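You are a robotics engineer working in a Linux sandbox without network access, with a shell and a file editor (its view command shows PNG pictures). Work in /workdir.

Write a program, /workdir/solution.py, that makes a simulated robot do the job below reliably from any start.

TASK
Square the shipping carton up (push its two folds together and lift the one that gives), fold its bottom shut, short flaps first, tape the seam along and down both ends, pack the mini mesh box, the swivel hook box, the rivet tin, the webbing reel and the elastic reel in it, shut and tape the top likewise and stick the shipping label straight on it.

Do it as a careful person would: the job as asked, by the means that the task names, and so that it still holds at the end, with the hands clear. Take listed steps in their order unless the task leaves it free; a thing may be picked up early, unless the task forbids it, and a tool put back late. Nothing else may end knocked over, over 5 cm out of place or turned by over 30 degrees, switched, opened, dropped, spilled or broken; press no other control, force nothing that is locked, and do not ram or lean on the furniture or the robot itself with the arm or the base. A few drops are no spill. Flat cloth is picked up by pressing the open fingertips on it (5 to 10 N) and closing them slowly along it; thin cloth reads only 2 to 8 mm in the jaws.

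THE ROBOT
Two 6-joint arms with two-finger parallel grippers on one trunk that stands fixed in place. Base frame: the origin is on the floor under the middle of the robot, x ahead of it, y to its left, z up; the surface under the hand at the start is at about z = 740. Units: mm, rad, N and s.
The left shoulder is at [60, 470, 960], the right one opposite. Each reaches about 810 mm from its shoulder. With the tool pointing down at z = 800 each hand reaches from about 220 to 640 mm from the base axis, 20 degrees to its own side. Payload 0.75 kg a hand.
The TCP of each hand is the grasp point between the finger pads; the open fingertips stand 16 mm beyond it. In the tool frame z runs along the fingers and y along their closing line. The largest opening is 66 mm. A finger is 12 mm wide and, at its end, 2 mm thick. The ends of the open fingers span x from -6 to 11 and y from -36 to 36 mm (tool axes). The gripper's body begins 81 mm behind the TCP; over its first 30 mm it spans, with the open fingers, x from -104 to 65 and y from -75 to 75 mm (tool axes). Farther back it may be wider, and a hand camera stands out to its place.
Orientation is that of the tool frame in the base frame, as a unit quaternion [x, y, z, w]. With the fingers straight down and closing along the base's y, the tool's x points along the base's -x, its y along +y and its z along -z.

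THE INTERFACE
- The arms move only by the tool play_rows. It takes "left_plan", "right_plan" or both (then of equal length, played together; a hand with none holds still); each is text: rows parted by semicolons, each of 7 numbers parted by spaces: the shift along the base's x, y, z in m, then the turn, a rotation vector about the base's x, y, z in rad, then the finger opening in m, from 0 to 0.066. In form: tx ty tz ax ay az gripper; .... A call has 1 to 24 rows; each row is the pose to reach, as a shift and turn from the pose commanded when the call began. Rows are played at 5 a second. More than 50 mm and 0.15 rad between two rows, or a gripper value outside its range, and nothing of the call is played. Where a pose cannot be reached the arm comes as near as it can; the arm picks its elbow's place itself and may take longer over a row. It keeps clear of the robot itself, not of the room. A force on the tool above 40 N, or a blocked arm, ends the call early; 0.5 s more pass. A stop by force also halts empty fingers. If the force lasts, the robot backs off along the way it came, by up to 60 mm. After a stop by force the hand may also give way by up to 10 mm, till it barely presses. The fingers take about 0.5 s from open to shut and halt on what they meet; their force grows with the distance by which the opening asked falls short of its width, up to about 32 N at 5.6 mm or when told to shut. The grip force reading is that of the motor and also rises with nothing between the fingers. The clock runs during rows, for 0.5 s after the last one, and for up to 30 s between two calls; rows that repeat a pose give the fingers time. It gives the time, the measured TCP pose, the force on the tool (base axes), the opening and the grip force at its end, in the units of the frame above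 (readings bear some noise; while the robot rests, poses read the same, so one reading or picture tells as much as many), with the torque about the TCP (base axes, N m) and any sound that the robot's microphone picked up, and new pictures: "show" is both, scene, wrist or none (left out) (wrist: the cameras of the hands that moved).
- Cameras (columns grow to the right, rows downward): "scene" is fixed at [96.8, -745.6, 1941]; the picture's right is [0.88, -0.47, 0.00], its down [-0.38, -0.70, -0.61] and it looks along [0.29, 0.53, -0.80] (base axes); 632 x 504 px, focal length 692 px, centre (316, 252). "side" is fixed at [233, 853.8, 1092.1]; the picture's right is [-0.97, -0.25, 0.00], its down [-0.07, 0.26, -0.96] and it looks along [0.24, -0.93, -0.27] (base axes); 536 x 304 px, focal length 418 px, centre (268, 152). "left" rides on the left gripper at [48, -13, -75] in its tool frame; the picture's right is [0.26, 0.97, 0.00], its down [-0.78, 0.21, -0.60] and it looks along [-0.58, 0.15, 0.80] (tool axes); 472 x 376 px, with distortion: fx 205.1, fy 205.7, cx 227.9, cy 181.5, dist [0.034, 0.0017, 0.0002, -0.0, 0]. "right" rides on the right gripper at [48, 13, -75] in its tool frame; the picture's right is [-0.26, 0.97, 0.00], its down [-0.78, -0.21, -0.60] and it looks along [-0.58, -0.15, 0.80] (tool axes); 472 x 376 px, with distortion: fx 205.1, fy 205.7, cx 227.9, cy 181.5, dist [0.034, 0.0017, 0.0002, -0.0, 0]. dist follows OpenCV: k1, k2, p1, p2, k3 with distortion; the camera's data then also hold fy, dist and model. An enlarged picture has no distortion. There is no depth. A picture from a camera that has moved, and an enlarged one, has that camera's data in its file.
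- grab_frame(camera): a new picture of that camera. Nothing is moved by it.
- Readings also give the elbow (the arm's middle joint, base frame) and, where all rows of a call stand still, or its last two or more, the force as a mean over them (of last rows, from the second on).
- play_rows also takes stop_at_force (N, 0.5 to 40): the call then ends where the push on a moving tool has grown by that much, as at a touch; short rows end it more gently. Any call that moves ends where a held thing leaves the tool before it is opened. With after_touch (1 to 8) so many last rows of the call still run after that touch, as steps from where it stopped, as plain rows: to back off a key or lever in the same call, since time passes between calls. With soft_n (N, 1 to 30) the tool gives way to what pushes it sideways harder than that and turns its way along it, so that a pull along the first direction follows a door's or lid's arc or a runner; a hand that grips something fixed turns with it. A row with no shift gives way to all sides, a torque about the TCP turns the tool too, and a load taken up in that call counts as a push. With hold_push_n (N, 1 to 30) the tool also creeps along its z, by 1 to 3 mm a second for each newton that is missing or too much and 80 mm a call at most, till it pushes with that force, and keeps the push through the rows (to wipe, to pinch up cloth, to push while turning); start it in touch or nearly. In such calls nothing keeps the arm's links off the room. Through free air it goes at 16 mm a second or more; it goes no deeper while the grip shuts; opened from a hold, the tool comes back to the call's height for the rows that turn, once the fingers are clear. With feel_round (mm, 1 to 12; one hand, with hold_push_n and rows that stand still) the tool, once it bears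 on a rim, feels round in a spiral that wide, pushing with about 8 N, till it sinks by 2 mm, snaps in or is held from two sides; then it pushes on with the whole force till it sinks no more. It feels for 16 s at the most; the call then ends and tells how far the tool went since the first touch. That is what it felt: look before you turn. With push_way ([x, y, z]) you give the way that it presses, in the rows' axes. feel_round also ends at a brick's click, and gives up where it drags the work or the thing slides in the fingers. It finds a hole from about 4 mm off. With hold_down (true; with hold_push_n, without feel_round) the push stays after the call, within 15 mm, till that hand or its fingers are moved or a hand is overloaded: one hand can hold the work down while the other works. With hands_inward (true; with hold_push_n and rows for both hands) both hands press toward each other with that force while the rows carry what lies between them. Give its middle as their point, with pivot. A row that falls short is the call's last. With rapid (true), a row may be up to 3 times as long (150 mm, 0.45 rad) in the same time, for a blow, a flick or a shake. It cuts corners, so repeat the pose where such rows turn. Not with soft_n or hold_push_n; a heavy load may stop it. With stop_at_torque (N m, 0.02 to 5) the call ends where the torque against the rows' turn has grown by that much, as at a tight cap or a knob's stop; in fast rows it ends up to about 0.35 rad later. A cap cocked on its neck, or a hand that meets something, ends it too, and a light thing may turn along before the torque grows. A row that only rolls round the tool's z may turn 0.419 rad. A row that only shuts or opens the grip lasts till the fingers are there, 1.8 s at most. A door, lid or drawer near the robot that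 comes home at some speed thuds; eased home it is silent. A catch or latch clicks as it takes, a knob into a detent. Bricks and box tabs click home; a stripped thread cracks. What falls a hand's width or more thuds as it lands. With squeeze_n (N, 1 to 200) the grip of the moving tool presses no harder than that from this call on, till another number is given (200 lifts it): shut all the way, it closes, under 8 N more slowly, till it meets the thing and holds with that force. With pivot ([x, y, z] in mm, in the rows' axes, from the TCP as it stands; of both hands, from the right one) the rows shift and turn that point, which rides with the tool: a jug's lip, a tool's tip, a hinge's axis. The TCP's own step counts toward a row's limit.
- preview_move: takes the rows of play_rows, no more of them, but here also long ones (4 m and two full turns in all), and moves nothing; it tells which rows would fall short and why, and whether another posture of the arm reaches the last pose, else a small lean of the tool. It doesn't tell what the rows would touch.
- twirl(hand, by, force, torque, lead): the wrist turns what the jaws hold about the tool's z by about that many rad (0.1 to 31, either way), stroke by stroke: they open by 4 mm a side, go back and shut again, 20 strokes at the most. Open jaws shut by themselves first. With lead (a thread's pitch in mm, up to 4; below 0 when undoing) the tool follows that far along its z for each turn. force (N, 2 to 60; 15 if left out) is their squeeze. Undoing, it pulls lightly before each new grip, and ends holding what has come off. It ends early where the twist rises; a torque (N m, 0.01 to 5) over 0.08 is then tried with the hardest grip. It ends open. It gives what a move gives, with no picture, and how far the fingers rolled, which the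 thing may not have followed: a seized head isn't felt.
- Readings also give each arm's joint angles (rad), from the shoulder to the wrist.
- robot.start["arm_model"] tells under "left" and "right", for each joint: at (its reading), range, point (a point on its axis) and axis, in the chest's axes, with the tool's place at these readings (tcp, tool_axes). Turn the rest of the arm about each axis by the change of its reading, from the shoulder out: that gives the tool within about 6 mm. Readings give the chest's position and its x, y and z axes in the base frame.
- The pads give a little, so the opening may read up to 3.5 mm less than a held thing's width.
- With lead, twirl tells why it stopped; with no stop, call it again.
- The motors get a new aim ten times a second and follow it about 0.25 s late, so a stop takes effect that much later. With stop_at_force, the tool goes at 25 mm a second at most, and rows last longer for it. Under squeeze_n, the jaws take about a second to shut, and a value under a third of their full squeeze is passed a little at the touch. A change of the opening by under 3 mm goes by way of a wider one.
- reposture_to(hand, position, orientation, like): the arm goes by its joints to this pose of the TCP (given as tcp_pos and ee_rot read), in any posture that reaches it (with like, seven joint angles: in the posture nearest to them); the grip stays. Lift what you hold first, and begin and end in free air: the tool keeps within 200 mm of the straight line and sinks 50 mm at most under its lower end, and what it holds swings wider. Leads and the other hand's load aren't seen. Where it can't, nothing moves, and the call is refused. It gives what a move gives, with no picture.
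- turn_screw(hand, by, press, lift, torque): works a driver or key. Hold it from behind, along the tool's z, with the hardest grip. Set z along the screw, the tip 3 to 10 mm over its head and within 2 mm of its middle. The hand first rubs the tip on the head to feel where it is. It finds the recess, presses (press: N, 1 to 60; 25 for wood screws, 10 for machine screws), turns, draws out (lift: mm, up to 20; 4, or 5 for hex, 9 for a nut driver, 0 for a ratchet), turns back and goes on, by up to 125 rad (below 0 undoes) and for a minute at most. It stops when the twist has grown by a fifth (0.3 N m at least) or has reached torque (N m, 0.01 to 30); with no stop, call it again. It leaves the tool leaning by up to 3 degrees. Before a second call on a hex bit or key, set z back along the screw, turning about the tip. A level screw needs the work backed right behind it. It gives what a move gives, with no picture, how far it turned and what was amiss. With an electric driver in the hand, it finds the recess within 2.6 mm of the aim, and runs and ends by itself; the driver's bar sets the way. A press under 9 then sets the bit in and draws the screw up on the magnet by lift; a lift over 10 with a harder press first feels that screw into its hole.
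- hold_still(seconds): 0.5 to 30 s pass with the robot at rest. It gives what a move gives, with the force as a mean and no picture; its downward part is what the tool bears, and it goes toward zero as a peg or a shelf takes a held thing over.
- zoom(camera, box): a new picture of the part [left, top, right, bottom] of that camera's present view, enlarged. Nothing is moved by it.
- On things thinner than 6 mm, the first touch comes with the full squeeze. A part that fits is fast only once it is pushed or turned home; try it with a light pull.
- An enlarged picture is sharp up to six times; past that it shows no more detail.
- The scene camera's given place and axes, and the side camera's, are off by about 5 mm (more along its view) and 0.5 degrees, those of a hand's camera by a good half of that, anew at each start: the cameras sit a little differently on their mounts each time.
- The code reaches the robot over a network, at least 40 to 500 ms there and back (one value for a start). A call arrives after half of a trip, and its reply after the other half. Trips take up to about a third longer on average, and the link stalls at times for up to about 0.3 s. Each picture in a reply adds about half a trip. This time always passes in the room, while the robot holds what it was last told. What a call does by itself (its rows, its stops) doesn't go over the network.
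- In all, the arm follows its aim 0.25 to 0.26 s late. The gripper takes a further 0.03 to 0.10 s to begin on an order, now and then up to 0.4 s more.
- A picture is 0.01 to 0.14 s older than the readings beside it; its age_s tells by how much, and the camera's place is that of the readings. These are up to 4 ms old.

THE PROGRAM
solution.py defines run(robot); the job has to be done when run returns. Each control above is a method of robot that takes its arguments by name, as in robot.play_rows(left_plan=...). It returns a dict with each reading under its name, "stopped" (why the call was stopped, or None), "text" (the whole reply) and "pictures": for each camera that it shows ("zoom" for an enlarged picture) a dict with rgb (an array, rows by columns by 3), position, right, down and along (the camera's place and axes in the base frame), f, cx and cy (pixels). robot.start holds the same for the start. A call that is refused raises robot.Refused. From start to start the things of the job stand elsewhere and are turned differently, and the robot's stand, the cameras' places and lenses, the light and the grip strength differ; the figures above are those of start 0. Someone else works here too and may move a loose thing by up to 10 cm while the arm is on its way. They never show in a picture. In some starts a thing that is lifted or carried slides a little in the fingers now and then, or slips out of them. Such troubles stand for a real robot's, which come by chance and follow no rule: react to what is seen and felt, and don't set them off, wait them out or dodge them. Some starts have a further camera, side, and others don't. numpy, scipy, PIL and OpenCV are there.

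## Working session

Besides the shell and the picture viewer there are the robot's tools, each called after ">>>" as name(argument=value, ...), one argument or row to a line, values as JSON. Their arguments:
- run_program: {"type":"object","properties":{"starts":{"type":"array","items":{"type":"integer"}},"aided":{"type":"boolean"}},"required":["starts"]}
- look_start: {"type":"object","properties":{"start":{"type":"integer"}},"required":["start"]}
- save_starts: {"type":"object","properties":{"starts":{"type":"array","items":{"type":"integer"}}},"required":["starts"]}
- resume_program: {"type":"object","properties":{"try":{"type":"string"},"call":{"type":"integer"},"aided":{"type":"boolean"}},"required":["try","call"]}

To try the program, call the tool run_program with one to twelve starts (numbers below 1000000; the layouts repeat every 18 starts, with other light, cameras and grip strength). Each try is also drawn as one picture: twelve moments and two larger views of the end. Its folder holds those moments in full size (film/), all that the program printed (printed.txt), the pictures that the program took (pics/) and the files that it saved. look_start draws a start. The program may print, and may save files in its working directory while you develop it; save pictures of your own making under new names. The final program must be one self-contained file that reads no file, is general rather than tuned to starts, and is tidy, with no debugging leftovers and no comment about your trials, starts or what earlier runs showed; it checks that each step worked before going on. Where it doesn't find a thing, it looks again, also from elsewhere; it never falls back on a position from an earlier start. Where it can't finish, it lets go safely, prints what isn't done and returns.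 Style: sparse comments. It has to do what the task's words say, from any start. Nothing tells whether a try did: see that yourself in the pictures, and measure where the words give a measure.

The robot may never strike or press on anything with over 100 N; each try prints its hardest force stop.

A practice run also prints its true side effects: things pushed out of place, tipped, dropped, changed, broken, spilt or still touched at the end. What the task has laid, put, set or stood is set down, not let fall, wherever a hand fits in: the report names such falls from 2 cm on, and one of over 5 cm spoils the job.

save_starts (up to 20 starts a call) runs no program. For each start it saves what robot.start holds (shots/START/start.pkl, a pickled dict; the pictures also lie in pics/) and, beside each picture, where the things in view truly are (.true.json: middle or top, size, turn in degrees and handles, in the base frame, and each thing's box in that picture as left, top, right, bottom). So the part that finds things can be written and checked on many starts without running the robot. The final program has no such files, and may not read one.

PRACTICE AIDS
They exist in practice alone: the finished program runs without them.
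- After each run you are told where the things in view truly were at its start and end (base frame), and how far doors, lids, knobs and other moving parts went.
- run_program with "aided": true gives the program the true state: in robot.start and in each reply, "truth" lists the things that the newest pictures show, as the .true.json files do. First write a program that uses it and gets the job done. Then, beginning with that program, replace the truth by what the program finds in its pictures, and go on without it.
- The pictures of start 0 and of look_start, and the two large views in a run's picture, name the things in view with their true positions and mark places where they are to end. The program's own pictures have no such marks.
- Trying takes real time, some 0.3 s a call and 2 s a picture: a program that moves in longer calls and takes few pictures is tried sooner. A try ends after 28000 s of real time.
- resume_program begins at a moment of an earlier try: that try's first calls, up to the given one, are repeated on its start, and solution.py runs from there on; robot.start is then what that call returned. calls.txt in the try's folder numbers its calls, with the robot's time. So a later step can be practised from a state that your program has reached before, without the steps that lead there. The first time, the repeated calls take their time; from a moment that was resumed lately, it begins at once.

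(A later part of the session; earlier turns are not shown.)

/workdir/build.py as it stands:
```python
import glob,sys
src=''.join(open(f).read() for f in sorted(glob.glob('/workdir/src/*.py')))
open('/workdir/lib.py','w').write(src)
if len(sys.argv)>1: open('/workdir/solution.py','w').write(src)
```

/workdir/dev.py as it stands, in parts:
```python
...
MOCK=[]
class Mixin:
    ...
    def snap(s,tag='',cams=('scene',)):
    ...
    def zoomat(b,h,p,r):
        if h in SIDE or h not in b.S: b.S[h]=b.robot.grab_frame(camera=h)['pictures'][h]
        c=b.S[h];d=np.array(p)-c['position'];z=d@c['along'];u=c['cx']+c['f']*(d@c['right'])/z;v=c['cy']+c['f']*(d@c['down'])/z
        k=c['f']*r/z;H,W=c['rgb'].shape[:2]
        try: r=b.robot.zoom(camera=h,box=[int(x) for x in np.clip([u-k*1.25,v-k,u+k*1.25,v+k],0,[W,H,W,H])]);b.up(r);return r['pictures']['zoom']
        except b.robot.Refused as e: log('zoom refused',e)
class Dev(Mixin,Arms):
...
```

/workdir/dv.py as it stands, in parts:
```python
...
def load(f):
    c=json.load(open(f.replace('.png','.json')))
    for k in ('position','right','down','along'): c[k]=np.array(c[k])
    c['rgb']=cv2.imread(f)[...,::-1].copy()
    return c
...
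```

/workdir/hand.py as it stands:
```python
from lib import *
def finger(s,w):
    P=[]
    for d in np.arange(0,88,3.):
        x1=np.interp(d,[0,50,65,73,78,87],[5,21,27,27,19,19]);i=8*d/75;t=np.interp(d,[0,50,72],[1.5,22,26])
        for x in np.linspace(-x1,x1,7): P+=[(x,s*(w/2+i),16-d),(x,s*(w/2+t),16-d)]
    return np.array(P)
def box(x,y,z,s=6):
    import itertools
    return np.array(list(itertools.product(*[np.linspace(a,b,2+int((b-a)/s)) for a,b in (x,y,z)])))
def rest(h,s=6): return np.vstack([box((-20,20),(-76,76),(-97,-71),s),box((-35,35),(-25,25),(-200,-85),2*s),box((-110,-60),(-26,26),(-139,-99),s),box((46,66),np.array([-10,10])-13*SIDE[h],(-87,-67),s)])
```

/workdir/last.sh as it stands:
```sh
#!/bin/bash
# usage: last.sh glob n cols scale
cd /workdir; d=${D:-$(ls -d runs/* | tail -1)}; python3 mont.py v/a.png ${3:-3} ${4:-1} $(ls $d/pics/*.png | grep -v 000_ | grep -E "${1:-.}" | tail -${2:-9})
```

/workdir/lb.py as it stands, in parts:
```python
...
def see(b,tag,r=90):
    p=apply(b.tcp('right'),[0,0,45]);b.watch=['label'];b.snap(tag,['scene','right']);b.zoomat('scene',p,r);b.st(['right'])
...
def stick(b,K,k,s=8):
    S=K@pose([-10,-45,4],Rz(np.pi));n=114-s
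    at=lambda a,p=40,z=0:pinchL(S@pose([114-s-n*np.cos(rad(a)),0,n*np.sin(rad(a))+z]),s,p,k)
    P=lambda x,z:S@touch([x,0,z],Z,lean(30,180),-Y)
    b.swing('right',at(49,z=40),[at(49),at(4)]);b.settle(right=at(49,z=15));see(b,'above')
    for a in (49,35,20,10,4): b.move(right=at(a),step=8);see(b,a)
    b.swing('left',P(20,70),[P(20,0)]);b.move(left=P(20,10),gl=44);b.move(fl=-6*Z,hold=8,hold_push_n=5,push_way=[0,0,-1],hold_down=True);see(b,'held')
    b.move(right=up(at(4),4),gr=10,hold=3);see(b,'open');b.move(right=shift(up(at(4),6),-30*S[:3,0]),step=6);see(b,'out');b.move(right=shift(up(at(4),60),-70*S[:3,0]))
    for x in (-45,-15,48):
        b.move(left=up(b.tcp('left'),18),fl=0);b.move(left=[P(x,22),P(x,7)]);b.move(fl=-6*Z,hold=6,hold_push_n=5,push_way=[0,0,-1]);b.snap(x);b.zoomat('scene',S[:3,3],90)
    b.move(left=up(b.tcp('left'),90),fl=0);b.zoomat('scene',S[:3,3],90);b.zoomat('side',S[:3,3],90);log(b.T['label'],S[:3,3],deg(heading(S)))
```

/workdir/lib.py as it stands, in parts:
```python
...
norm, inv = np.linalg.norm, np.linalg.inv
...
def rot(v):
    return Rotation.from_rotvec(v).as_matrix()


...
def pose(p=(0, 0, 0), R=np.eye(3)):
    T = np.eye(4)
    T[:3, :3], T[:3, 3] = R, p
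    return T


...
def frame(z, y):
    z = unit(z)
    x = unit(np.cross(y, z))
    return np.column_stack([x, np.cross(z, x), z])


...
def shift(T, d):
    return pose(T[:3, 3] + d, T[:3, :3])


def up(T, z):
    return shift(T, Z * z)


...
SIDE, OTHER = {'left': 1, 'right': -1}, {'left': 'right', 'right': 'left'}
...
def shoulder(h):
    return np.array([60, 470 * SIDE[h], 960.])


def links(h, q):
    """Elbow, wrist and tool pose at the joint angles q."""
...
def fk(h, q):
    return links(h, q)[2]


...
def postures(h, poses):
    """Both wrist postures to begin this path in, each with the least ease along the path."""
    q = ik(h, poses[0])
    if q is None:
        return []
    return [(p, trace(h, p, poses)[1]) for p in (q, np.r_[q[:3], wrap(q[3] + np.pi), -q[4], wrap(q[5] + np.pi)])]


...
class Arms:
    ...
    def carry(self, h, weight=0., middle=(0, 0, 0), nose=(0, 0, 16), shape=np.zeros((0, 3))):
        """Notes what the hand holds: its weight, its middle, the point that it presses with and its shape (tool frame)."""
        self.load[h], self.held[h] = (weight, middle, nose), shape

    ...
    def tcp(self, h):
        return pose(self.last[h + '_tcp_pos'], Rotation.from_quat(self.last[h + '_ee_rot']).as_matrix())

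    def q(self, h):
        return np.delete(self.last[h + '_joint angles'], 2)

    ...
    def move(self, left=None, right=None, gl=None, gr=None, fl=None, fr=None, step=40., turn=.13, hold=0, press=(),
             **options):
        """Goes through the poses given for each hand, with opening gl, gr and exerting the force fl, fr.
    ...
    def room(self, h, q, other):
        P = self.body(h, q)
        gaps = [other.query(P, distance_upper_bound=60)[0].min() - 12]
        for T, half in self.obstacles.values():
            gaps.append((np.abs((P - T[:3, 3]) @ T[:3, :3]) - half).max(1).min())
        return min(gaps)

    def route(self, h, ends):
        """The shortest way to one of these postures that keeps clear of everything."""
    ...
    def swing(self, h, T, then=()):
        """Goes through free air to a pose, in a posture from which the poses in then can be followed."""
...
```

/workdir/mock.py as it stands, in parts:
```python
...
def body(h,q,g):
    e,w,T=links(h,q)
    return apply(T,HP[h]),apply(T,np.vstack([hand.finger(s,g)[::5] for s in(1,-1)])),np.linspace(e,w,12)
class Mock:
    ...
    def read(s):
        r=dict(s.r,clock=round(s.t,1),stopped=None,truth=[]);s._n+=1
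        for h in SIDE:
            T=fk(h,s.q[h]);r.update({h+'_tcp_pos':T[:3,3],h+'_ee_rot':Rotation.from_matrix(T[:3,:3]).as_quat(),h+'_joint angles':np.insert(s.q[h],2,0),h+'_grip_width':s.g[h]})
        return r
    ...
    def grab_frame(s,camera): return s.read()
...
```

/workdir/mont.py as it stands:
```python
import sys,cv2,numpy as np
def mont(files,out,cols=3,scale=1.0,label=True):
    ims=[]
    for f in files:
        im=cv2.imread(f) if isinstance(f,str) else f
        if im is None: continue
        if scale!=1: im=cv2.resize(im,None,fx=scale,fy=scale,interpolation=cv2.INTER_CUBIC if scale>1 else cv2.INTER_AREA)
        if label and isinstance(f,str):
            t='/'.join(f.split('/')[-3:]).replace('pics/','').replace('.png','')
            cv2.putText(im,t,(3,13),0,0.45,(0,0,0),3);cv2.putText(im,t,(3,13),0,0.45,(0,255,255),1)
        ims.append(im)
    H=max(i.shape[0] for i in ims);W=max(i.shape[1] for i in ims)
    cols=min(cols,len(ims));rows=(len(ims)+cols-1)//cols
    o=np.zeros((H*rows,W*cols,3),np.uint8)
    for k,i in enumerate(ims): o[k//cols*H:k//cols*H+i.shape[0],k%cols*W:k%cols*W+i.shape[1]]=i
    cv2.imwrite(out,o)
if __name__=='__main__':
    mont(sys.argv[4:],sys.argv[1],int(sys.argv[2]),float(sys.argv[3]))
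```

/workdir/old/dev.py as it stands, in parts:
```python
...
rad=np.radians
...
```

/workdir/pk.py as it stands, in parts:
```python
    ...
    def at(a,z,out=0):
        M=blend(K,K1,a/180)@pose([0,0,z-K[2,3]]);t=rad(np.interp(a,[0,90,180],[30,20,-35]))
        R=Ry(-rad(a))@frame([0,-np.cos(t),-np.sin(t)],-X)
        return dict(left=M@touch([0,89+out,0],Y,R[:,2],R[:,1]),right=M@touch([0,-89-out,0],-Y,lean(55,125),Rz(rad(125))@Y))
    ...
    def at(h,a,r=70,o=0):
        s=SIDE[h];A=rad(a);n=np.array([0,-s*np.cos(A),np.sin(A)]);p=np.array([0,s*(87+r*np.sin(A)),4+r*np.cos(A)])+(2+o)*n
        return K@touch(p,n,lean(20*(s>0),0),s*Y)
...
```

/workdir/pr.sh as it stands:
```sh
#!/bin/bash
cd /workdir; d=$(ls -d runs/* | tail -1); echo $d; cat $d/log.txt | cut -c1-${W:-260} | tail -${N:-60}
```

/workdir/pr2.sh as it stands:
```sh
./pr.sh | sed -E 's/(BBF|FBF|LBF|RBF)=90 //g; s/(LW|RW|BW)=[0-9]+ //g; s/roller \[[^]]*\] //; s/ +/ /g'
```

View /workdir/v/a.png

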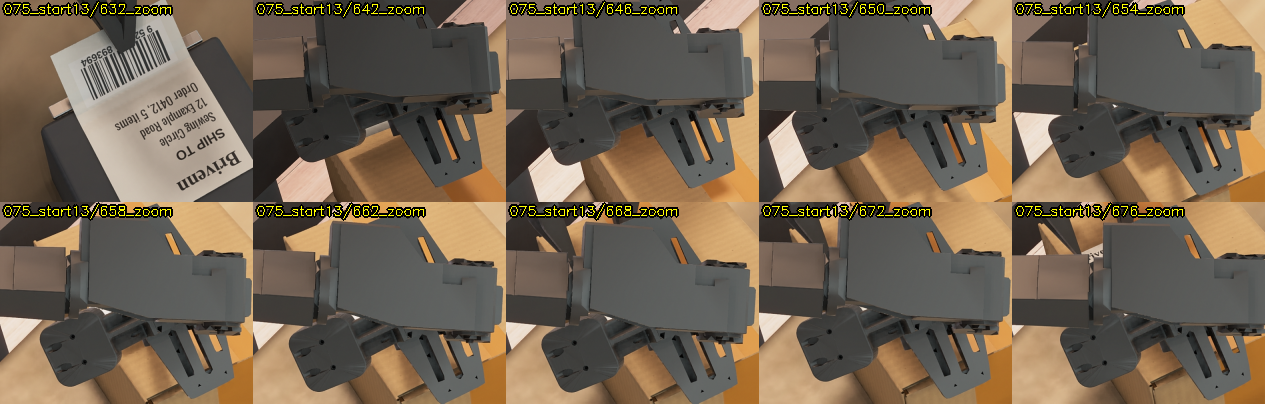

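```bash
cd /workdir && ./last.sh right 9 3 0.85; python3 -c "
import json,glob
f=sorted(glob.glob('runs/075_start13/pics/*'))[-6:];print(f)"
```

```text
['runs/075_start13/pics/674_scene.json', 'runs/075_start13/pics/674_scene.png', 'runs/075_start13/pics/675_right.json', 'runs/075_start13/pics/675_right.png', 'runs/075_start13/pics/676_zoom.json', 'runs/075_start13/pics/676_zoom.png']
```

View /workdir/v/a.png

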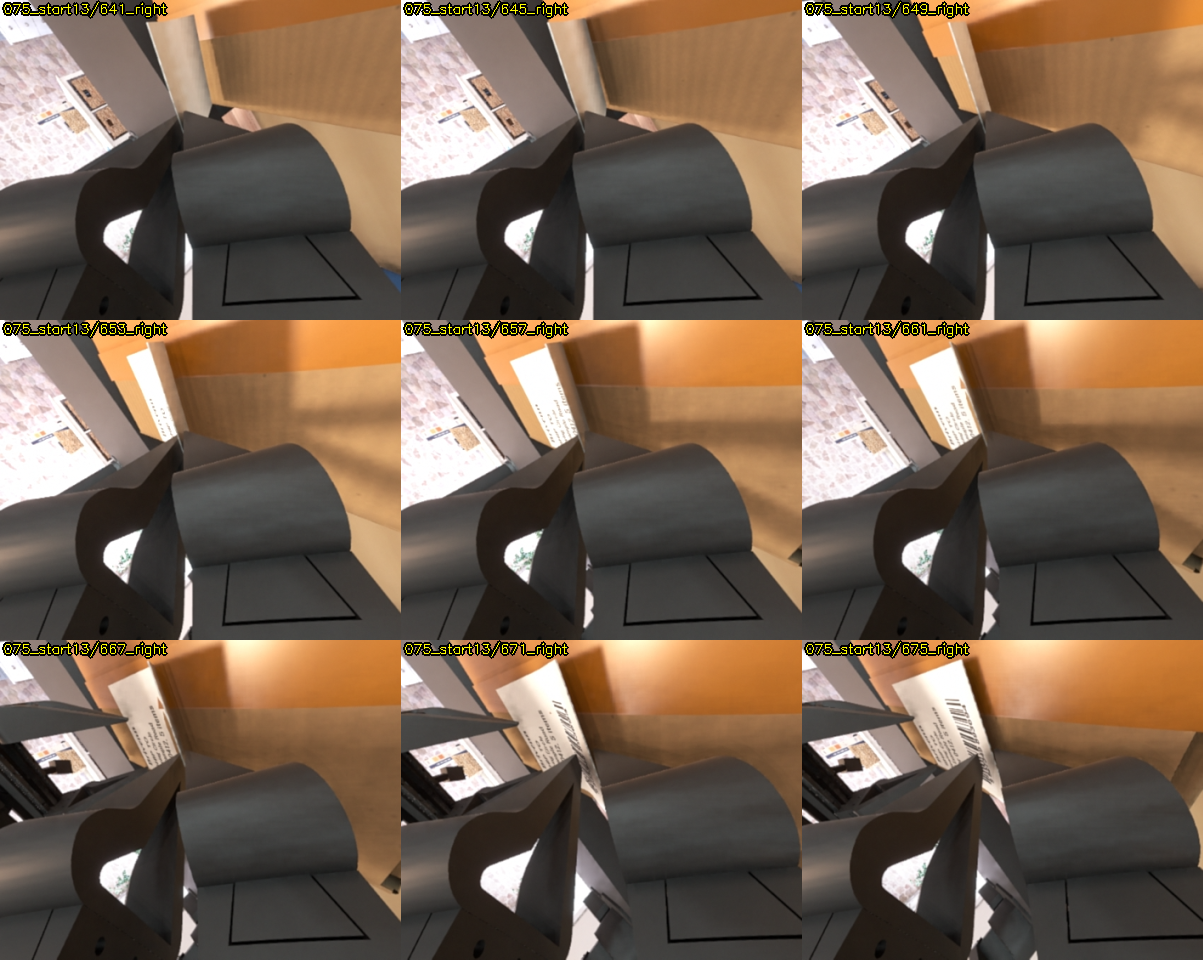

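```bash
cd /workdir && python3 - <<'E'
s=open('lb.py').read()
s=s.replace("b.move(right=shift(up(at(4),60),-70*S[:3,0]))","b.carry('right');b.move(right=shift(up(at(4),50),-30*S[:3,0]-60*K[:3,1]));b.move(right=shift(b.goal['right'],[-60,-150,50]))")
s=s.replace("for a in (49,35,20,10,4): b.move(right=at(a),step=8);see(b,a)","b.move(right=[at(a) for a in (49,35,20,10,4)],step=8)").replace(";see(b,'above')","").replace(";see(b,'held')","").replace(";see(b,'open')","").replace(";see(b,'out')","")
s=s.replace("    for x in (-45,-15,48):","    b.zoomat('scene',S[:3,3],90)\n    for x in (-45,-15,48):")
open('lb.py','w').write(s)
E
python3 mock.py
```

```text
t 112 calls 42
```

>>> resume_program(
  try="072_start13",
  call=571,
  aided=true,
)

```text
start 13: the program ran to its end; ended at 772 s after 45 calls; force stops 0; side effects: none; picture: runs/076_start13/film.png
truly, at the start (base frame, mm): shipping carton middle [465.0, 38.0, 742.0], turned -100.0 degrees; mini mesh box middle [406.0, 343.0, 762.0], turned 97.0 degrees; shipping carton inside top [421.0, 46.0, 828.0], turned -100.0 degrees; swivel hook box middle [496.0, 309.0, 757.0], turned 97.0 degrees; rivet tin middle [484.0, 410.0, 756.0], turned 97.0 degrees; webbing reel middle [583.0, 314.0, 759.0], turned 97.0 degrees; elastic reel middle [571.0, 413.0, 765.0], turned 97.0 degrees; shipping label middle [672.0, -316.0, 815.0], turned -122.0 degrees; picking tray middle [496.0, 354.0, 746.0], turned 97.0 degrees; shipping carton back bottom flap middle [342.0, -112.0, 752.0], turned to 0.0 degrees (shut 90.0, open 0.0); shipping carton front bottom flap middle [373.0, 55.0, 742.0], turned to 0.0 degrees (shut 90.0, open 0.0); shipping carton back wall middle [435.0, -129.0, 752.0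], turned to 178.0 degrees (shut 90.0, open 0.0); shipping carton left bottom flap middle [383.0, 89.0, 749.0], turned to 0.0 degrees (shut 90.0, open 0.0); shipping carton left wall middle [471.0, 73.0, 749.0], turned to 2.0 degrees (shut 90.0, open 0.0); shipping carton left top flap middle [560.0, 57.0, 749.0], turned to 0.0 degrees (shut 90.0, open 0.0); shipping carton back top flap middle [527.0, -146.0, 752.0], turned to 0.0 degrees (shut 90.0, open 0.0)
truly, at the end (base frame, mm): shipping carton middle [327.0, -60.0, 792.0], turned 150.0 degrees; shipping label middle [343.0, -23.0, 847.0], turned 62.0 degrees; shipping carton right top flap middle [302.0, 55.0, 839.0], turned to 89.8 degrees (shut 90.0, open 0.0); shipping carton front top flap middle [348.0, -22.0, 844.0], turned to 88.6 degrees (shut 90.0, open 0.0); shipping carton back top flap middle [391.0, 54.0, 843.0], turned to 90.0 degrees (shut 90.0, open 0.0); shipping carton right wall middle [264.0, 77.0, 792.0], turned to 89.4 degrees (shut 90.0, open 0.0); shipping carton left top flap middle [437.0, -24.0, 839.0], turned to 89.8 degrees (shut 90.0, open 0.0); shipping carton back wall middle [412.0, 91.0, 792.0], turned to 90.6 degrees (shut 90.0, open 0.0); blue tape gun middle [430.0, -388.0, 769.0], turned -4.0 degrees; shipping carton left wall middle [475.0, -45.0, 792.0], turned to 89.4 degrees (shut 90.0, open 0.0); label feeder middle [695.0, -330.0, 777.0], turned -122.0 degrees
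truly, parts that move: shipping carton back bottom flap turns from 90 (shut) to 0 (open) degrees: 0 at the start, 0 to 0 on the way, 0 at the end; shipping carton front bottom flap turns from 90 (shut) to 0 (open) degrees: 0 at the start, 0 to 0 on the way, 0 at the end; shipping carton back wall turns from 90 (shut) to 0 (open) degrees: 178 at the start, 90.6 to 178 on the way, 90.6 at the end; shipping carton left bottom flap turns from 90 (shut) to 0 (open) degrees: 0 at the start, 0 to 0 on the way, 0 at the end; shipping carton left wall turns from 90 (shut) to 0 (open) degrees: 2 at the start, 2 to 89.4 on the way, 89.4 at the end; shipping carton left top flap turns from 90 (shut) to 0 (open) degrees: 0 at the start, 0 to 89.9 on the way, 89.8 at the end; shipping carton back top flap turns from 90 (shut) to 0 (open) degrees: 0 at the start, 0 to 90.2 on the way, 90 at the end; shipping carton right top flap turns from 90 (shut) to 0 (open) degrees: 89.9 at the start, 89.8 to 89.9 on the way, 89.8 at the end
```

```bash
cd /workdir; ./pr2.sh | sed -E 's/(BTF|FTF|LTF|RTF)=[0-9]+ //g' | grep -v '^ r p'; ./last.sh zoom 6 3 0.66
```

```text
runs/076_start13
resumed
[] t=710.2 carton[326 -63 792]y150.0t90 
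[shut] t=722.1 label[ 676 -318 826]y-122.0t0 
MARK label t 727.6 call 14
[-45] t=761.6 label[344 -24 847]y62.0t1 
[-15] t=765.9 label[344 -24 847]y62.0t1 
[48] t=770.3 label[344 -24 847]y62.0t1 
{'name': 'shipping label', 'centre': [343.0, -23.0, 847.0], 'size': [76.0, 114.0, 0.0], 'yaw': 62.0, 'tilt': 1, 'foot_top_z': [845.0, 848.0]} [338.3 -21.6 845. ] 149.99999999999997
```

View /workdir/v/a.png

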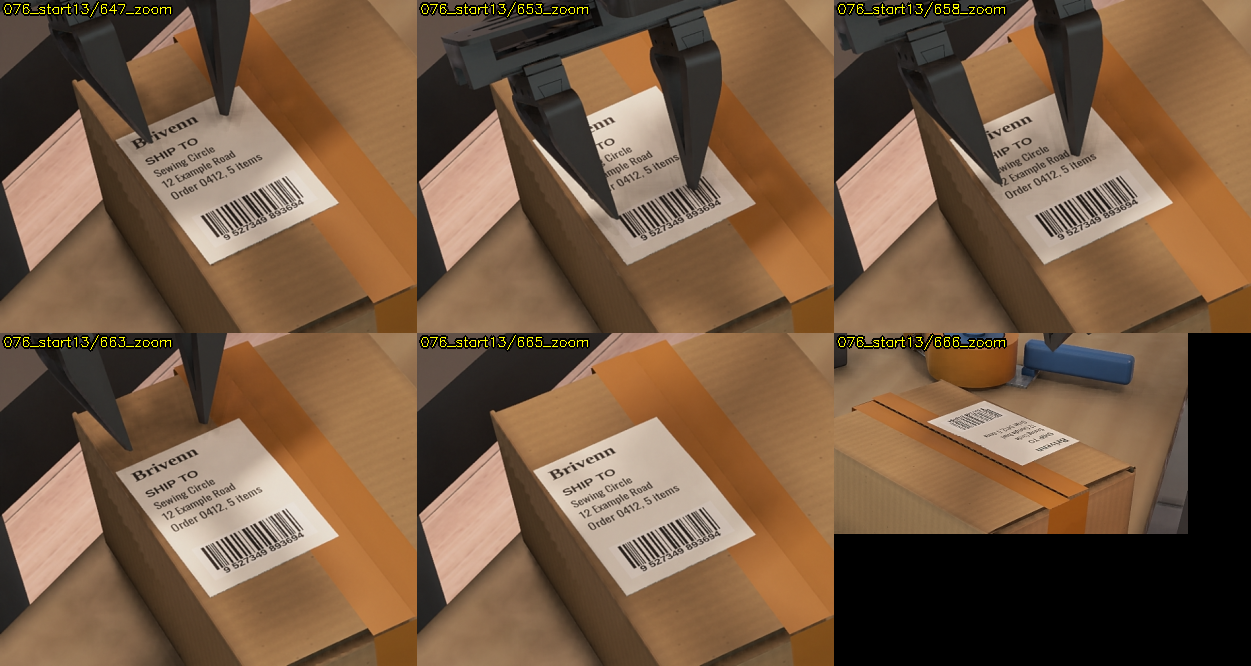

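```bash
cd /workdir && python3 - <<'E'
import json
for c in ('left','scene'):
    d=json.load(open(f'shots/13/pics/000_{c}.true.json'));print({k:v for k,v in d.items() if k!='things'})
    for t in d['things'][:9]: print(t)
print(json.load(open('shots/13/pics/000_left.json')))
import pickle;s=pickle.load(open('shots/13/start.pkl','rb'));print(s.keys(),s['pictures']['left'].keys())
import cv2;print(cv2.__version__,hasattr(cv2,'SIFT_create'),hasattr(cv2,'createLineSegmentDetector'))
E
python3 mont.py v/a.png 3 0.66 shots/{0,3,9,11,14,16}/pics/000_scene.png
```

```text
{'time_s': 0.0}
{'name': 'shipping carton', 'centre': [465.0, 38.0, 742.0], 'size': [240.0, 101.0, 4.0], 'yaw': -100.0, 'tilt': 0, 'foot_top_z': [740.0, 743.0], 'box': [61, -19, 75, 67]}
{'name': 'mini mesh box', 'centre': [406.0, 343.0, 762.0], 'size': [150.0, 52.0, 36.0], 'yaw': 97.0, 'tilt': 0, 'foot_top_z': [744.0, 780.0], 'box': [162, -17, 324, 47]}
{'name': 'shipping carton inside', 'top': [421.0, 46.0, 828.0], 'size': [228.0, 158.0], 'yaw': -100.0}
{'name': 'swivel hook box', 'centre': [496.0, 309.0, 757.0], 'size': [75.0, 48.0, 26.0], 'yaw': 97.0, 'tilt': 0, 'foot_top_z': [744.0, 770.0], 'box': [159, 50, 223, 106]}
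{'name': 'rivet tin', 'centre': [484.0, 410.0, 756.0], 'size': [52.0, 52.0, 24.0], 'yaw': 97.0, 'tilt': 0, 'foot_top_z': [744.0, 768.0], 'box': [247, 73, 288, 117]}
{'name': 'webbing reel', 'centre': [583.0, 314.0, 759.0], 'size': [56.0, 56.0, 30.0], 'yaw': 97.0, 'tilt': 0, 'foot_top_z': [744.0, 774.0], 'box': [163, 118, 203, 160]}
{'name': 'elastic reel', 'centre': [571.0, 413.0, 765.0], 'size': [52.0, 52.0, 42.0], 'yaw': 97.0, 'tilt': 0, 'foot_top_z': [744.0, 786.0], 'box': [230, 132, 264, 174]}
{'name': 'shipping label', 'centre': [672.0, -316.0, 815.0], 'size': [76.0, 114.0, 0.0], 'yaw': -122.0, 'tilt': 0, 'foot_top_z': [814.0, 816.0]}
{'name': 'picking tray', 'centre': [496.0, 354.0, 746.0], 'size': [220.0, 270.0, 12.0], 'yaw': 97.0, 'tilt': 0, 'foot_top_z': [740.0, 752.0], 'box': [136, -18, 352, 180]}
{'time_s': 0.0}
{'name': 'shipping carton', 'centre': [465.0, 38.0, 742.0], 'size': [240.0, 101.0, 4.0], 'yaw': -100.0, 'tilt': 0, 'foot_top_z': [740.0, 743.0]}
{'name': 'mini mesh box', 'centre': [406.0, 343.0, 762.0], 'size': [150.0, 52.0, 36.0], 'yaw': 97.0, 'tilt': 0, 'foot_top_z': [744.0, 780.0], 'box': [319, 141, 356, 186]}
{'name': 'shipping carton inside', 'top': [421.0, 46.0, 828.0], 'size': [228.0, 158.0], 'yaw': -100.0}
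{'name': 'swivel hook box', 'centre': [496.0, 309.0, 757.0], 'size': [75.0, 48.0, 26.0], 'yaw': 97.0, 'tilt': 0, 'foot_top_z': [744.0, 770.0], 'box': [349, 168, 375, 196]}
{'name': 'rivet tin', 'centre': [484.0, 410.0, 756.0], 'size': [52.0, 52.0, 24.0], 'yaw': 97.0, 'tilt': 0, 'foot_top_z': [744.0, 768.0], 'box': [364, 151, 383, 169]}
{'name': 'webbing reel', 'centre': [583.0, 314.0, 759.0], 'size': [56.0, 56.0, 30.0], 'yaw': 97.0, 'tilt': 0, 'foot_top_z': [744.0, 774.0], 'box': [382, 178, 404, 201]}
{'name': 'elastic reel', 'centre': [571.0, 413.0, 765.0], 'size': [52.0, 52.0, 42.0], 'yaw': 97.0, 'tilt': 0, 'foot_top_z': [744.0, 786.0], 'box': [393, 154, 414, 178]}
{'name': 'shipping label', 'centre': [672.0, -316.0, 815.0], 'size': [76.0, 114.0, 0.0], 'yaw': -122.0, 'tilt': 0, 'foot_top_z': [814.0, 816.0], 'box': [266, 363, 338, 442]}
{'name': 'picking tray', 'centre': [496.0, 354.0, 746.0], 'size': [220.0, 270.0, 12.0], 'yaw': 97.0, 'tilt': 0, 'foot_top_z': [740.0, 752.0], 'box': [309, 142, 425, 213]}
{'position': [424.2, 349.4, 1054.9], 'right': [-0.2533, 0.9674, 0.0076], 'down': [0.7854, 0.201, 0.5855], 'along': [0.5648, 0.1542, -0.8106], 'f': 205.1, 'cx': 227.9, 'cy': 181.5, 'fy': 205.7, 'dist': [0.034, 0.0017, 0.0002, -0.0, 0], 'model': 'radial', 'age_s': 0.04}
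dict_keys(['stopped', 'text', 'clock', 'left_tcp_pos', 'left_ee_rot', 'left_wrist_force', 'left_moment', 'left_grip_width', 'left_grasp_force', 'left_joint angles', 'left_elbow', 'right_tcp_pos', 'right_ee_rot', 'right_wrist_force', 'right_moment', 'right_grip_width', 'right_grasp_force', 'right_joint angles', 'right_elbow', 'chest position', 'chest axes', 'pictures', 'arm_model']) dict_keys(['position', 'right', 'down', 'along', 'f', 'cx', 'cy', 'fy', 'dist', 'model', 'age_s', 'rgb'])
4.12.0 True True
```

View /workdir/v/a.png

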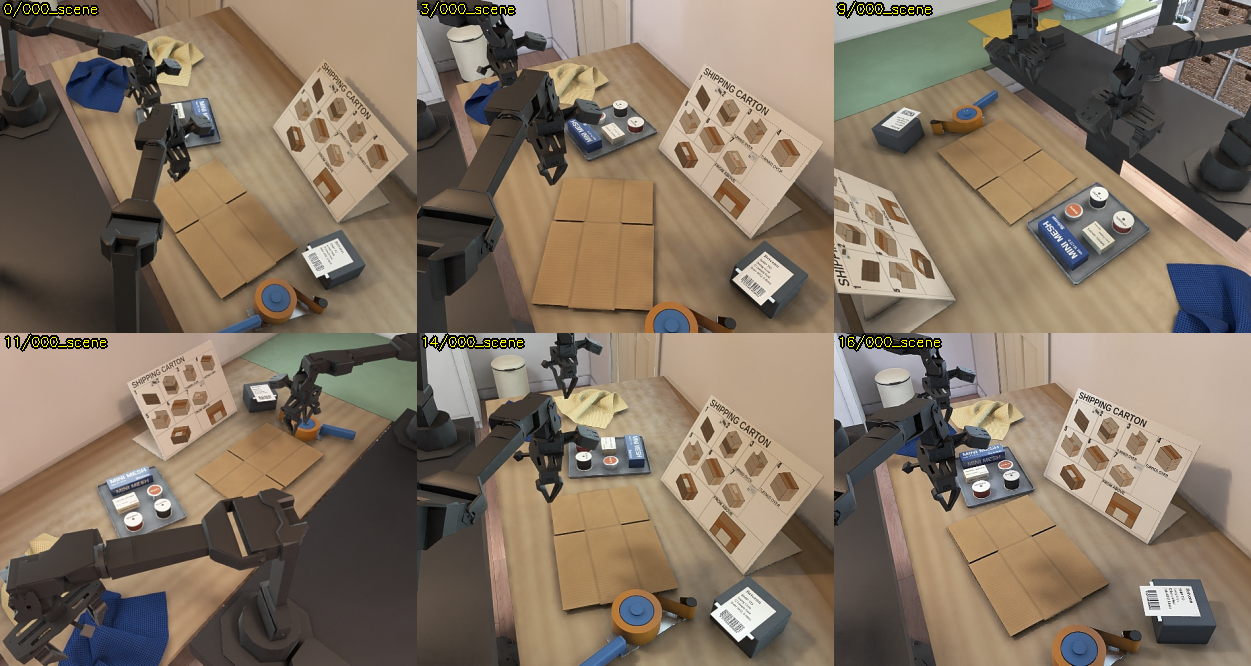

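```bash
cd /workdir && python3 - <<'E'
import pickle,numpy as np
np.set_printoptions(precision=2,suppress=True,linewidth=200)
for s in list(range(19))+[31,49,34]:
    st=pickle.load(open(f'shots/{s}/start.pkl','rb'));P=st['pictures'];c=P['scene'];p=np.array(c['position']);a=np.array(c['along'])
    print(s,p.round(),(p+a*(740-p[2])/a[2]).round()[:2],round(c['f']),c['rgb'].shape[:2],'dist' in c,'| side',np.round(P['side']['position']) if 'side' in P else '-','| w',round(P['left']['f']),P['left']['rgb'].shape[:2],np.round(st['left_tcp_pos']),np.round(st['right_tcp_pos']),st['chest position'][:2])
E
```

```text
0 [  97. -746. 1941.] [530.  62.] 692 (504, 632) False | side [ 233.  854. 1092.] | w 205 (376, 472) [378. 175. 982.] [ 343.  -80. 1008.] [-0.1, 0.0]
1 [   7.  988. 1688.] [579. -38.] 692 (504, 632) False | side [-399. -795. 1425.] | w 205 (376, 472) [ 380.  374. 1001.] [ 287.  -26. 1065.] [-0.0, 0.0]
2 [ 392. -832. 1418.] [497. 109.] 567 (504, 632) False | side [   52. -1243.  1131.] | w 205 (376, 472) [ 359.  214. 1056.] [ 340.  -91. 1022.] [0.1, 0.1]
3 [ 241. -669. 1581.] [635. 125.] 593 (504, 632) False | side [ 136.  843. 1186.] | w 205 (376, 472) [ 340.  243. 1033.] [ 344.  -81. 1034.] [0.1, 0.1]
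4 [ 211.  809. 1403.] [544.  -2.] 692 (504, 632) False | side [  144. -1269.  1155.] | w 205 (376, 472) [429. 255. 996.] [338. -98. 988.] [0.0, 0.0]
5 [-170.  480. 1992.] [560. -86.] 692 (504, 632) False | side [ 305.  866. 1232.] | w 205 (376, 472) [360. 212. 987.] [ 340.  -94. 1033.] [0.0, -0.1]
6 [  88. 1104. 1566.] [515.   2.] 692 (504, 632) False | side [ 158. -868. 1125.] | w 205 (376, 472) [ 365.  321. 1015.] [ 286.  -40. 1071.] [0.1, -0.0]
7 [ 158.  547. 1687.] [469.  48.] 516 (504, 632) False | side [  69.  905. 1088.] | w 205 (376, 472) [454. 347. 998.] [351. -35. 989.] [-0.2, 0.1]
8 [ 341. -894. 1758.] [508. 202.] 692 (504, 632) False | side [  215. -1167.  1144.] | w 205 (376, 472) [ 388.  340. 1026.] [352.  -9. 952.] [-0.0, 0.1]
9 [ 850.  660. 1520.] [379.  50.] 496 (504, 632) False | side [  32.  806. 1258.] | w 205 (376, 472) [ 407.  347. 1059.] [ 345.  -72. 1000.] [0.0, 0.0]
10 [ 132.  817. 1788.] [501.   8.] 692 (504, 632) False | side [  -1. -778. 1208.] | w 205 (376, 472) [224. 790. 987.] [ 286.  -38. 1060.] [0.0, 0.0]
11 [ -59.  795. 1659.] [474. 197.] 552 (504, 632) False | side [  12. -781. 1187.] | w 205 (376, 472) [ 259.  774. 1052.] [346. -64. 973.] [-0.1, 0.1]
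12 [ 366.  896. 1462.] [464. 120.] 569 (504, 632) False | side [-203. 1167. 1347.] | w 205 (376, 472) [ 321.  366. 1059.] [ 351.  -26. 1003.] [-0.2, 0.0]
13 [ 856. -582. 1539.] [507.  48.] 452 (504, 632) False | side [ 145.  868. 1284.] | w 205 (376, 472) [471. 362. 979.] [ 284.  -48. 1067.] [-0.2, 0.0]
14 [ 299. -724. 1528.] [589. 141.] 592 (504, 632) False | side [ -59.  766. 1210.] | w 205 (376, 472) [ 465.  347. 1011.] [350. -40. 973.] [-0.1, -0.0]
15 [  79.  589. 1681.] [588. 101.] 648 (504, 632) False | side [ 282. -821. 1248.] | w 205 (376, 472) [ 423.  408. 1055.] [352.  -9. 952.] [-0.1, 0.2]
16 [ 264. -786. 1536.] [636.  68.] 588 (504, 632) False | side [-232.  495. 1238.] | w 205 (376, 472) [400. 250. 978.] [ 328. -129. 1004.] [-0.1, -0.2]
17 [ 220. 1099. 1693.] [491.  50.] 692 (504, 632) False | side [-185. 1600. 1329.] | w 205 (376, 472) [457. 316. 981.] [341. -87. 982.] [0.2, -0.1]
18 [ 230.  986. 1668.] [469. -49.] 692 (504, 632) False | side [ 203. -865. 1300.] | w 205 (376, 472) [ 325.  138. 1059.] [ 326. -133. 1049.] [0.0, -0.1]
31 [ 125.  523. 1682.] [489.  34.] 599 (504, 632) False | side [ 153. 1213. 1409.] | w 205 (376, 472) [ 363.  326. 1039.] [351. -26. 953.] [0.0, 0.0]
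49 [ 195. -670. 1528.] [575. 163.] 564 (504, 632) False | side [ -68. 1145. 1384.] | w 205 (376, 472) [ 442.  341. 1037.] [ 284.  -55. 1061.] [0.0, -0.2]
34 [-161.  307. 1534.] [643. -72.] 692 (504, 632) False | side [ 365. -998. 1179.] | w 205 (376, 472) [ 406.  248. 1032.] [ 376. -180.  981.] [-0.0, 0.0]
```

```bash
cd /workdir && cat > solution.py <<'E'
import sys
sys.path.insert(0,'/workdir')
from dev import *
def campose(c): return pose(c['position'],np.column_stack([c['right'],c['down'],c['along']]))
@guard
def run(robot):
    b=Dev(robot);rng=np.random.default_rng(1);out=[]
    M={h:inv(b.tcp(h))@campose(robot.start['pictures'][h]) for h in SIDE}
    b.obstacles['all']=(pose([500,0,0]),[400,900,835])
    b.swing('right',pose([330,-480,1080],frame(-Z,Y)))
    b.snap('',['scene','left']);tray=np.array(b.T['picking tray']['centre'] if 'picking tray' in b.T else [500,350,746.])
    for h,n in (('left',36),('right',0)):
        i=0
        while i<n:
            p=tray+np.r_[rng.uniform(-40,40,2),0];el,az=rad(rng.uniform(40,90)),rng.uniform(0,6.28)
            d=np.array([np.cos(el)*np.cos(az),np.cos(el)*np.sin(az),-np.sin(el)])
            R=frame(d,rng.normal(size=3))@rot(-X*rad(20));T=pose(p-d*rng.uniform(230,380),R)@inv(M[h])
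            other=cKDTree(b.body(OTHER[h],b.q(OTHER[h])))
            ok=[q for q,e in postures(h,[T]) if e>.15 and abs(q[3])<2 and b.room(h,q,other)>25 and norm(links(h,q)[1]-shoulder(h))<570]
            if not ok: continue
            try: way=b.route(h,ok[:1])
            except Failed: continue
            b.move(**{h:[fk(h,q) for q in way[1:]]},step=48,turn=.14,hold=2)
            if MOCK: i+=1;continue
            r=robot.grab_frame(camera=h);i+=1
            out.append(dict(h=h,q=b.q(h),want=way[-1],last=way[-1]-way[-2],tcp=b.tcp(h),pic=r['pictures'][h],truth=r['truth']))
            pickle.dump(out,open('survey.pkl','wb'))
E
FRESH=1 python3 mock.py | tail -5
```

```text
t 248 calls 63
```

>>> run_program(
  starts=[13,4,8],
  aided=true,
)

```text
start 13: the program ran to its end; ended at 235 s after 97 calls; force stops 0; side effects: none; picture: runs/077_start13/film.png
truly, at the start (base frame, mm): shipping carton middle [465.0, 38.0, 742.0], turned -100.0 degrees; mini mesh box middle [406.0, 343.0, 762.0], turned 97.0 degrees; shipping carton inside top [421.0, 46.0, 828.0], turned -100.0 degrees; swivel hook box middle [496.0, 309.0, 757.0], turned 97.0 degrees; rivet tin middle [484.0, 410.0, 756.0], turned 97.0 degrees; webbing reel middle [583.0, 314.0, 759.0], turned 97.0 degrees; elastic reel middle [571.0, 413.0, 765.0], turned 97.0 degrees; shipping label middle [672.0, -316.0, 815.0], turned -122.0 degrees; picking tray middle [496.0, 354.0, 746.0], turned 97.0 degrees; shipping carton back bottom flap middle [342.0, -112.0, 752.0], turned to 0.0 degrees (shut 90.0, open 0.0); shipping carton front bottom flap middle [373.0, 55.0, 742.0], turned to 0.0 degrees (shut 90.0, open 0.0); shipping carton back wall middle [435.0, -129.0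, 752.0], turned to 178.0 degrees (shut 90.0, open 0.0); shipping carton left bottom flap middle [383.0, 89.0, 749.0], turned to 0.0 degrees (shut 90.0, open 0.0); shipping carton left wall middle [471.0, 73.0, 749.0], turned to 2.0 degrees (shut 90.0, open 0.0); shipping carton left top flap middle [560.0, 57.0, 749.0], turned to 0.0 degrees (shut 90.0, open 0.0); shipping carton back top flap middle [527.0, -146.0, 752.0], turned to 0.0 degrees (shut 90.0, open 0.0)
truly, at the end (base frame, mm): shipping carton middle [465.0, 38.0, 742.0], turned -100.0 degrees; mini mesh box middle [406.0, 343.0, 762.0], turned 97.0 degrees; shipping carton inside top [421.0, 46.0, 828.0], turned -100.0 degrees; swivel hook box middle [496.0, 309.0, 757.0], turned 97.0 degrees; rivet tin middle [484.0, 410.0, 756.0], turned 97.0 degrees; webbing reel middle [583.0, 314.0, 759.0], turned 97.0 degrees; elastic reel middle [571.0, 413.0, 765.0], turned 97.0 degrees; shipping label middle [672.0, -316.0, 815.0], turned -122.0 degrees; shipping carton left bottom flap middle [383.0, 89.0, 749.0], turned to 0.0 degrees (shut 90.0, open 0.0); shipping carton front bottom flap middle [373.0, 55.0, 742.0], turned to 0.0 degrees (shut 90.0, open 0.0); shipping carton left wall middle [471.0, 73.0, 749.0], turned to 2.0 degrees (shut 90.0, open 0.0); picking tray middle [496.0, 354.0, 746.0], turned 97.0 degrees; shipping carton left top flap middle [560.0, 57.0, 749.0], turned to 0.0 degrees (shut 90.0, open 0.0); blue tape gun middle [433.0, -377.0, 769.0], turned -5.0 degrees; shipping carton front top flap middle [557.0, 22.0, 742.0], turned to 0.0 degrees (shut 90.0, open 0.0); shipping carton back bottom flap middle [342.0, -112.0, 752.0], turned to 0.0 degrees (shut 90.0, open 0.0)
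truly, parts that move: shipping carton back bottom flap turns from 90 (shut) to 0 (open) degrees: 0 at the start, 0 to 0 on the way, 0 at the end; shipping carton front bottom flap turns from 90 (shut) to 0 (open) degrees: 0 at the start, 0 to 0 on the way, 0 at the end; shipping carton back wall turns from 90 (shut) to 0 (open) degrees: 178 at the start, 178 to 178 on the way, 178 at the end; shipping carton left bottom flap turns from 90 (shut) to 0 (open) degrees: 0 at the start, 0 to 0 on the way, 0 at the end; shipping carton left wall turns from 90 (shut) to 0 (open) degrees: 2 at the start, 2 to 2 on the way, 2 at the end; shipping carton left top flap turns from 90 (shut) to 0 (open) degrees: 0 at the start, 0 to 0 on the way, 0 at the end; shipping carton back top flap turns from 90 (shut) to 0 (open) degrees: 0 at the start, 0 to 0 on the way, 0 at the end; shipping carton front top flap turns from 90 (shut) to 0 (open) degrees: 0 at the start, 0 to 0 on the way, 0 at the end

start 4: the program ran to its end; ended at 294 s after 98 calls; force stops 0; side effects: none; picture: runs/077_start4/film.png
truly, at the start (base frame, mm): shipping carton middle [401.0, -1.0, 742.0], turned -95.0 degrees; mini mesh box middle [512.0, 334.0, 762.0], turned 74.0 degrees; shipping carton inside top [356.0, 4.0, 828.0], turned -95.0 degrees; swivel hook box middle [582.0, 267.0, 757.0], turned 74.0 degrees; rivet tin middle [609.0, 365.0, 756.0], turned 74.0 degrees; webbing reel middle [664.0, 239.0, 759.0], turned 74.0 degrees; elastic reel middle [691.0, 335.0, 765.0], turned 74.0 degrees; shipping label middle [657.0, -380.0, 815.0], turned -90.0 degrees; shipping carton back bottom flap middle [291.0, -161.0, 752.0], turned to 0.0 degrees (shut 90.0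, open 0.0); shipping carton back wall middle [385.0, -170.0, 752.0], turned to 178.0 degrees (shut 90.0, open 0.0); shipping carton right bottom flap middle [292.0, -196.0, 745.0], turned to -0.0 degrees (shut 90.0, open 0.0); shipping carton right wall middle [381.0, -205.0, 745.0], turned to 2.0 degrees (shut 90.0, open 0.0); shipping carton front bottom flap middle [307.0, 8.0, 742.0], turned to 0.0 degrees (shut 90.0, open 0.0); shipping carton left bottom flap middle [314.0, 43.0, 749.0], turned to 0.0 degrees (shut 90.0, open 0.0); shipping carton left wall middle [404.0, 34.0, 749.0], turned to 2.0 degrees (shut 90.0, open 0.0); shipping carton back top flap middle [478.0, -178.0, 752.0], turned to 0.0 degrees (shut 90.0, open 0.0)
truly, at the end (base frame, mm): shipping carton middle [401.0, -1.0, 742.0], turned -95.0 degrees; mini mesh box middle [512.0, 334.0, 762.0], turned 74.0 degrees; shipping carton inside top [356.0, 4.0, 828.0], turned -95.0 degrees; swivel hook box middle [582.0, 267.0, 757.0], turned 74.0 degrees; rivet tin middle [609.0, 365.0, 756.0], turned 74.0 degrees; webbing reel middle [664.0, 239.0, 759.0], turned 74.0 degrees; elastic reel middle [691.0, 335.0, 765.0], turned 74.0 degrees; shipping label middle [657.0, -380.0, 815.0], turned -90.0 degrees; picking tray middle [599.0, 309.0, 746.0], turned 74.0 degrees; blue tape gun middle [423.0, -380.0, 769.0], turned 0.0 degrees; beige mesh sample middle [638.0, 660.0, 756.0]; navy mesh sample middle [359.0, 655.0, 757.0]; shipping carton left top flap middle [493.0, 26.0, 749.0], turned to 0.0 degrees (shut 90.0, open 0.0); shipping carton right wall middle [381.0, -205.0, 745.0], turned to 2.0 degrees (shut 90.0, open 0.0); shipping carton right bottom flap middle [292.0, -196.0, 745.0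], turned to -0.0 degrees (shut 90.0, open 0.0)
truly, parts that move: shipping carton back bottom flap turns from 90 (shut) to 0 (open) degrees: 0 at the start, 0 to 0 on the way, 0 at the end; shipping carton back wall turns from 90 (shut) to 0 (open) degrees: 178 at the start, 178 to 178 on the way, 178 at the end; shipping carton right bottom flap turns from 90 (shut) to 0 (open) degrees: -0 at the start, -0 to -0 on the way, -0 at the end; shipping carton right wall turns from 90 (shut) to 0 (open) degrees: 2 at the start, 2 to 2 on the way, 2 at the end; shipping carton front bottom flap turns from 90 (shut) to 0 (open) degrees: 0 at the start, 0 to 0 on the way, 0 at the end; shipping carton left bottom flap turns from 90 (shut) to 0 (open) degrees: 0 at the start, 0 to 0 on the way, 0 at the end; shipping carton left wall turns from 90 (shut) to 0 (open) degrees: 2 at the start, 2 to 2 on the way, 2 at the end; shipping carton back top flap turns from 90 (shut) to 0 (open) degrees: 0 at the start, 0 to 0 on the way, 0 at the end

start 8: the program ran to its end; ended at 294 s after 103 calls; force stops 0; side effects: none; picture: runs/077_start8/film.png
truly, at the start (base frame, mm): shipping carton middle [452.0, 128.0, 742.0], turned -118.0 degrees; mini mesh box middle [483.0, 398.0, 762.0], turned 93.0 degrees; shipping carton inside top [413.0, 149.0, 828.0], turned -118.0 degrees; swivel hook box middle [570.0, 357.0, 757.0], turned 93.0 degrees; rivet tin middle [565.0, 459.0, 756.0], turned 93.0 degrees; webbing reel middle [658.0, 357.0, 759.0], turned 93.0 degrees; elastic reel middle [653.0, 457.0, 765.0], turned 93.0 degrees; shipping label middle [644.0, -300.0, 815.0], turned -93.0 degrees; shipping carton back wall middle [371.0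, -22.0, 752.0], turned to 178.0 degrees (shut 90.0, open 0.0); shipping carton right wall middle [354.0, -53.0, 745.0], turned to 2.0 degrees (shut 90.0, open 0.0); shipping carton back bottom flap middle [288.0, 23.0, 752.0], turned to 0.0 degrees (shut 90.0, open 0.0); shipping carton right bottom flap middle [275.0, -10.0, 745.0], turned to -0.0 degrees (shut 90.0, open 0.0); shipping carton back top flap middle [453.0, -66.0, 752.0], turned to 0.0 degrees (shut 90.0, open 0.0); shipping carton right top flap middle [433.0, -95.0, 745.0], turned to -0.0 degrees (shut 90.0, open 0.0); shipping carton front bottom flap middle [369.0, 173.0, 742.0], turned to 0.0 degrees (shut 90.0, open 0.0); shipping carton left wall middle [469.0, 159.0, 749.0], turned to 2.0 degrees (shut 90.0, open 0.0)
truly, at the end (base frame, mm): shipping carton middle [452.0, 128.0, 742.0], turned -118.0 degrees; mini mesh box middle [483.0, 398.0, 762.0], turned 93.0 degrees; shipping carton inside top [413.0, 149.0, 828.0], turned -118.0 degrees; swivel hook box middle [570.0, 357.0, 757.0], turned 93.0 degrees; rivet tin middle [565.0, 459.0, 756.0], turned 93.0 degrees; webbing reel middle [658.0, 357.0, 759.0], turned 93.0 degrees; elastic reel middle [653.0, 457.0, 765.0], turned 93.0 degrees; shipping label middle [644.0, -300.0, 815.0], turned -93.0 degrees; picking tray middle [573.0, 403.0, 746.0], turned 93.0 degrees; shipping carton left wall middle [469.0, 159.0, 749.0], turned to 2.0 degrees (shut 90.0, open 0.0); shipping carton left bottom flap middle [390.0, 202.0, 749.0], turned to 0.0 degrees (shut 90.0, open 0.0); shipping carton left top flap middle [548.0, 116.0, 749.0], turned to 0.0 degrees (shut 90.0, open 0.0); shipping carton front bottom flap middle [369.0, 173.0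, 742.0], turned to 0.0 degrees (shut 90.0, open 0.0); shipping carton front top flap middle [534.0, 83.0, 742.0], turned to 0.0 degrees (shut 90.0, open 0.0); blue tape gun middle [401.0, -287.0, 769.0], turned 28.0 degrees; leaflet middle [825.0, 35.0, 873.0], turned -75.0 degrees
truly, parts that move: shipping carton back wall turns from 90 (shut) to 0 (open) degrees: 178 at the start, 178 to 178 on the way, 178 at the end; shipping carton right wall turns from 90 (shut) to 0 (open) degrees: 2 at the start, 2 to 2 on the way, 2 at the end; shipping carton back bottom flap turns from 90 (shut) to 0 (open) degrees: 0 at the start, 0 to 0 on the way, 0 at the end; shipping carton right bottom flap turns from 90 (shut) to 0 (open) degrees: -0 at the start, -0 to -0 on the way, -0 at the end; shipping carton back top flap turns from 90 (shut) to 0 (open) degrees: 0 at the start, 0 to 0 on the way, 0 at the end; shipping carton right top flap turns from 90 (shut) to 0 (open) degrees: -0 at the start, -0 to -0 on the way, -0 at the end; shipping carton front bottom flap turns from 90 (shut) to 0 (open) degrees: 0 at the start, 0 to 0 on the way, 0 at the end; shipping carton left wall turns from 90 (shut) to 0 (open) degrees: 2 at the start, 2 to 2 on the way, 2 at the end
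```

```bash
cd /workdir; for d in $(ls -d runs/* | tail -3); do ls -la --time-style=full-iso $d | grep -E 'survey|solution|log'; cat $d/log.txt | cut -c1-200; done
```

```text
-rw-r--r--  1 agent agent       44 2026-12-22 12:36:04.102252039 +0000 log.txt
-rw-r--r--  1 agent agent     1533 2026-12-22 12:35:59.989417057 +0000 solution.py
-rw-r--r--  1 agent agent 19296506 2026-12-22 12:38:28.377389549 +0000 survey.pkl
[] t=4.4 carton[465  38 742]y-100.0t0 LW=2 
-rw-r--r--  1 agent agent       48 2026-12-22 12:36:02.817835340 +0000 log.txt
-rw-r--r--  1 agent agent     1533 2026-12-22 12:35:58.399815490 +0000 solution.py
-rw-r--r--  1 agent agent 19299629 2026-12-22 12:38:52.677390574 +0000 survey.pkl
[] t=4.6 carton[401  -1 742]y-95.0t0 LW=2 RW=2 
-rw-r--r--  1 agent agent       44 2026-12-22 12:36:05.873763896 +0000 log.txt
-rw-r--r--  1 agent agent     1533 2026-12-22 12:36:00.583671062 +0000 solution.py
-rw-r--r--  1 agent agent 19301224 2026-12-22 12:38:58.641390825 +0000 survey.pkl
[] t=6.7 carton[452 128 742]y-118.0t0 LW=2 
```

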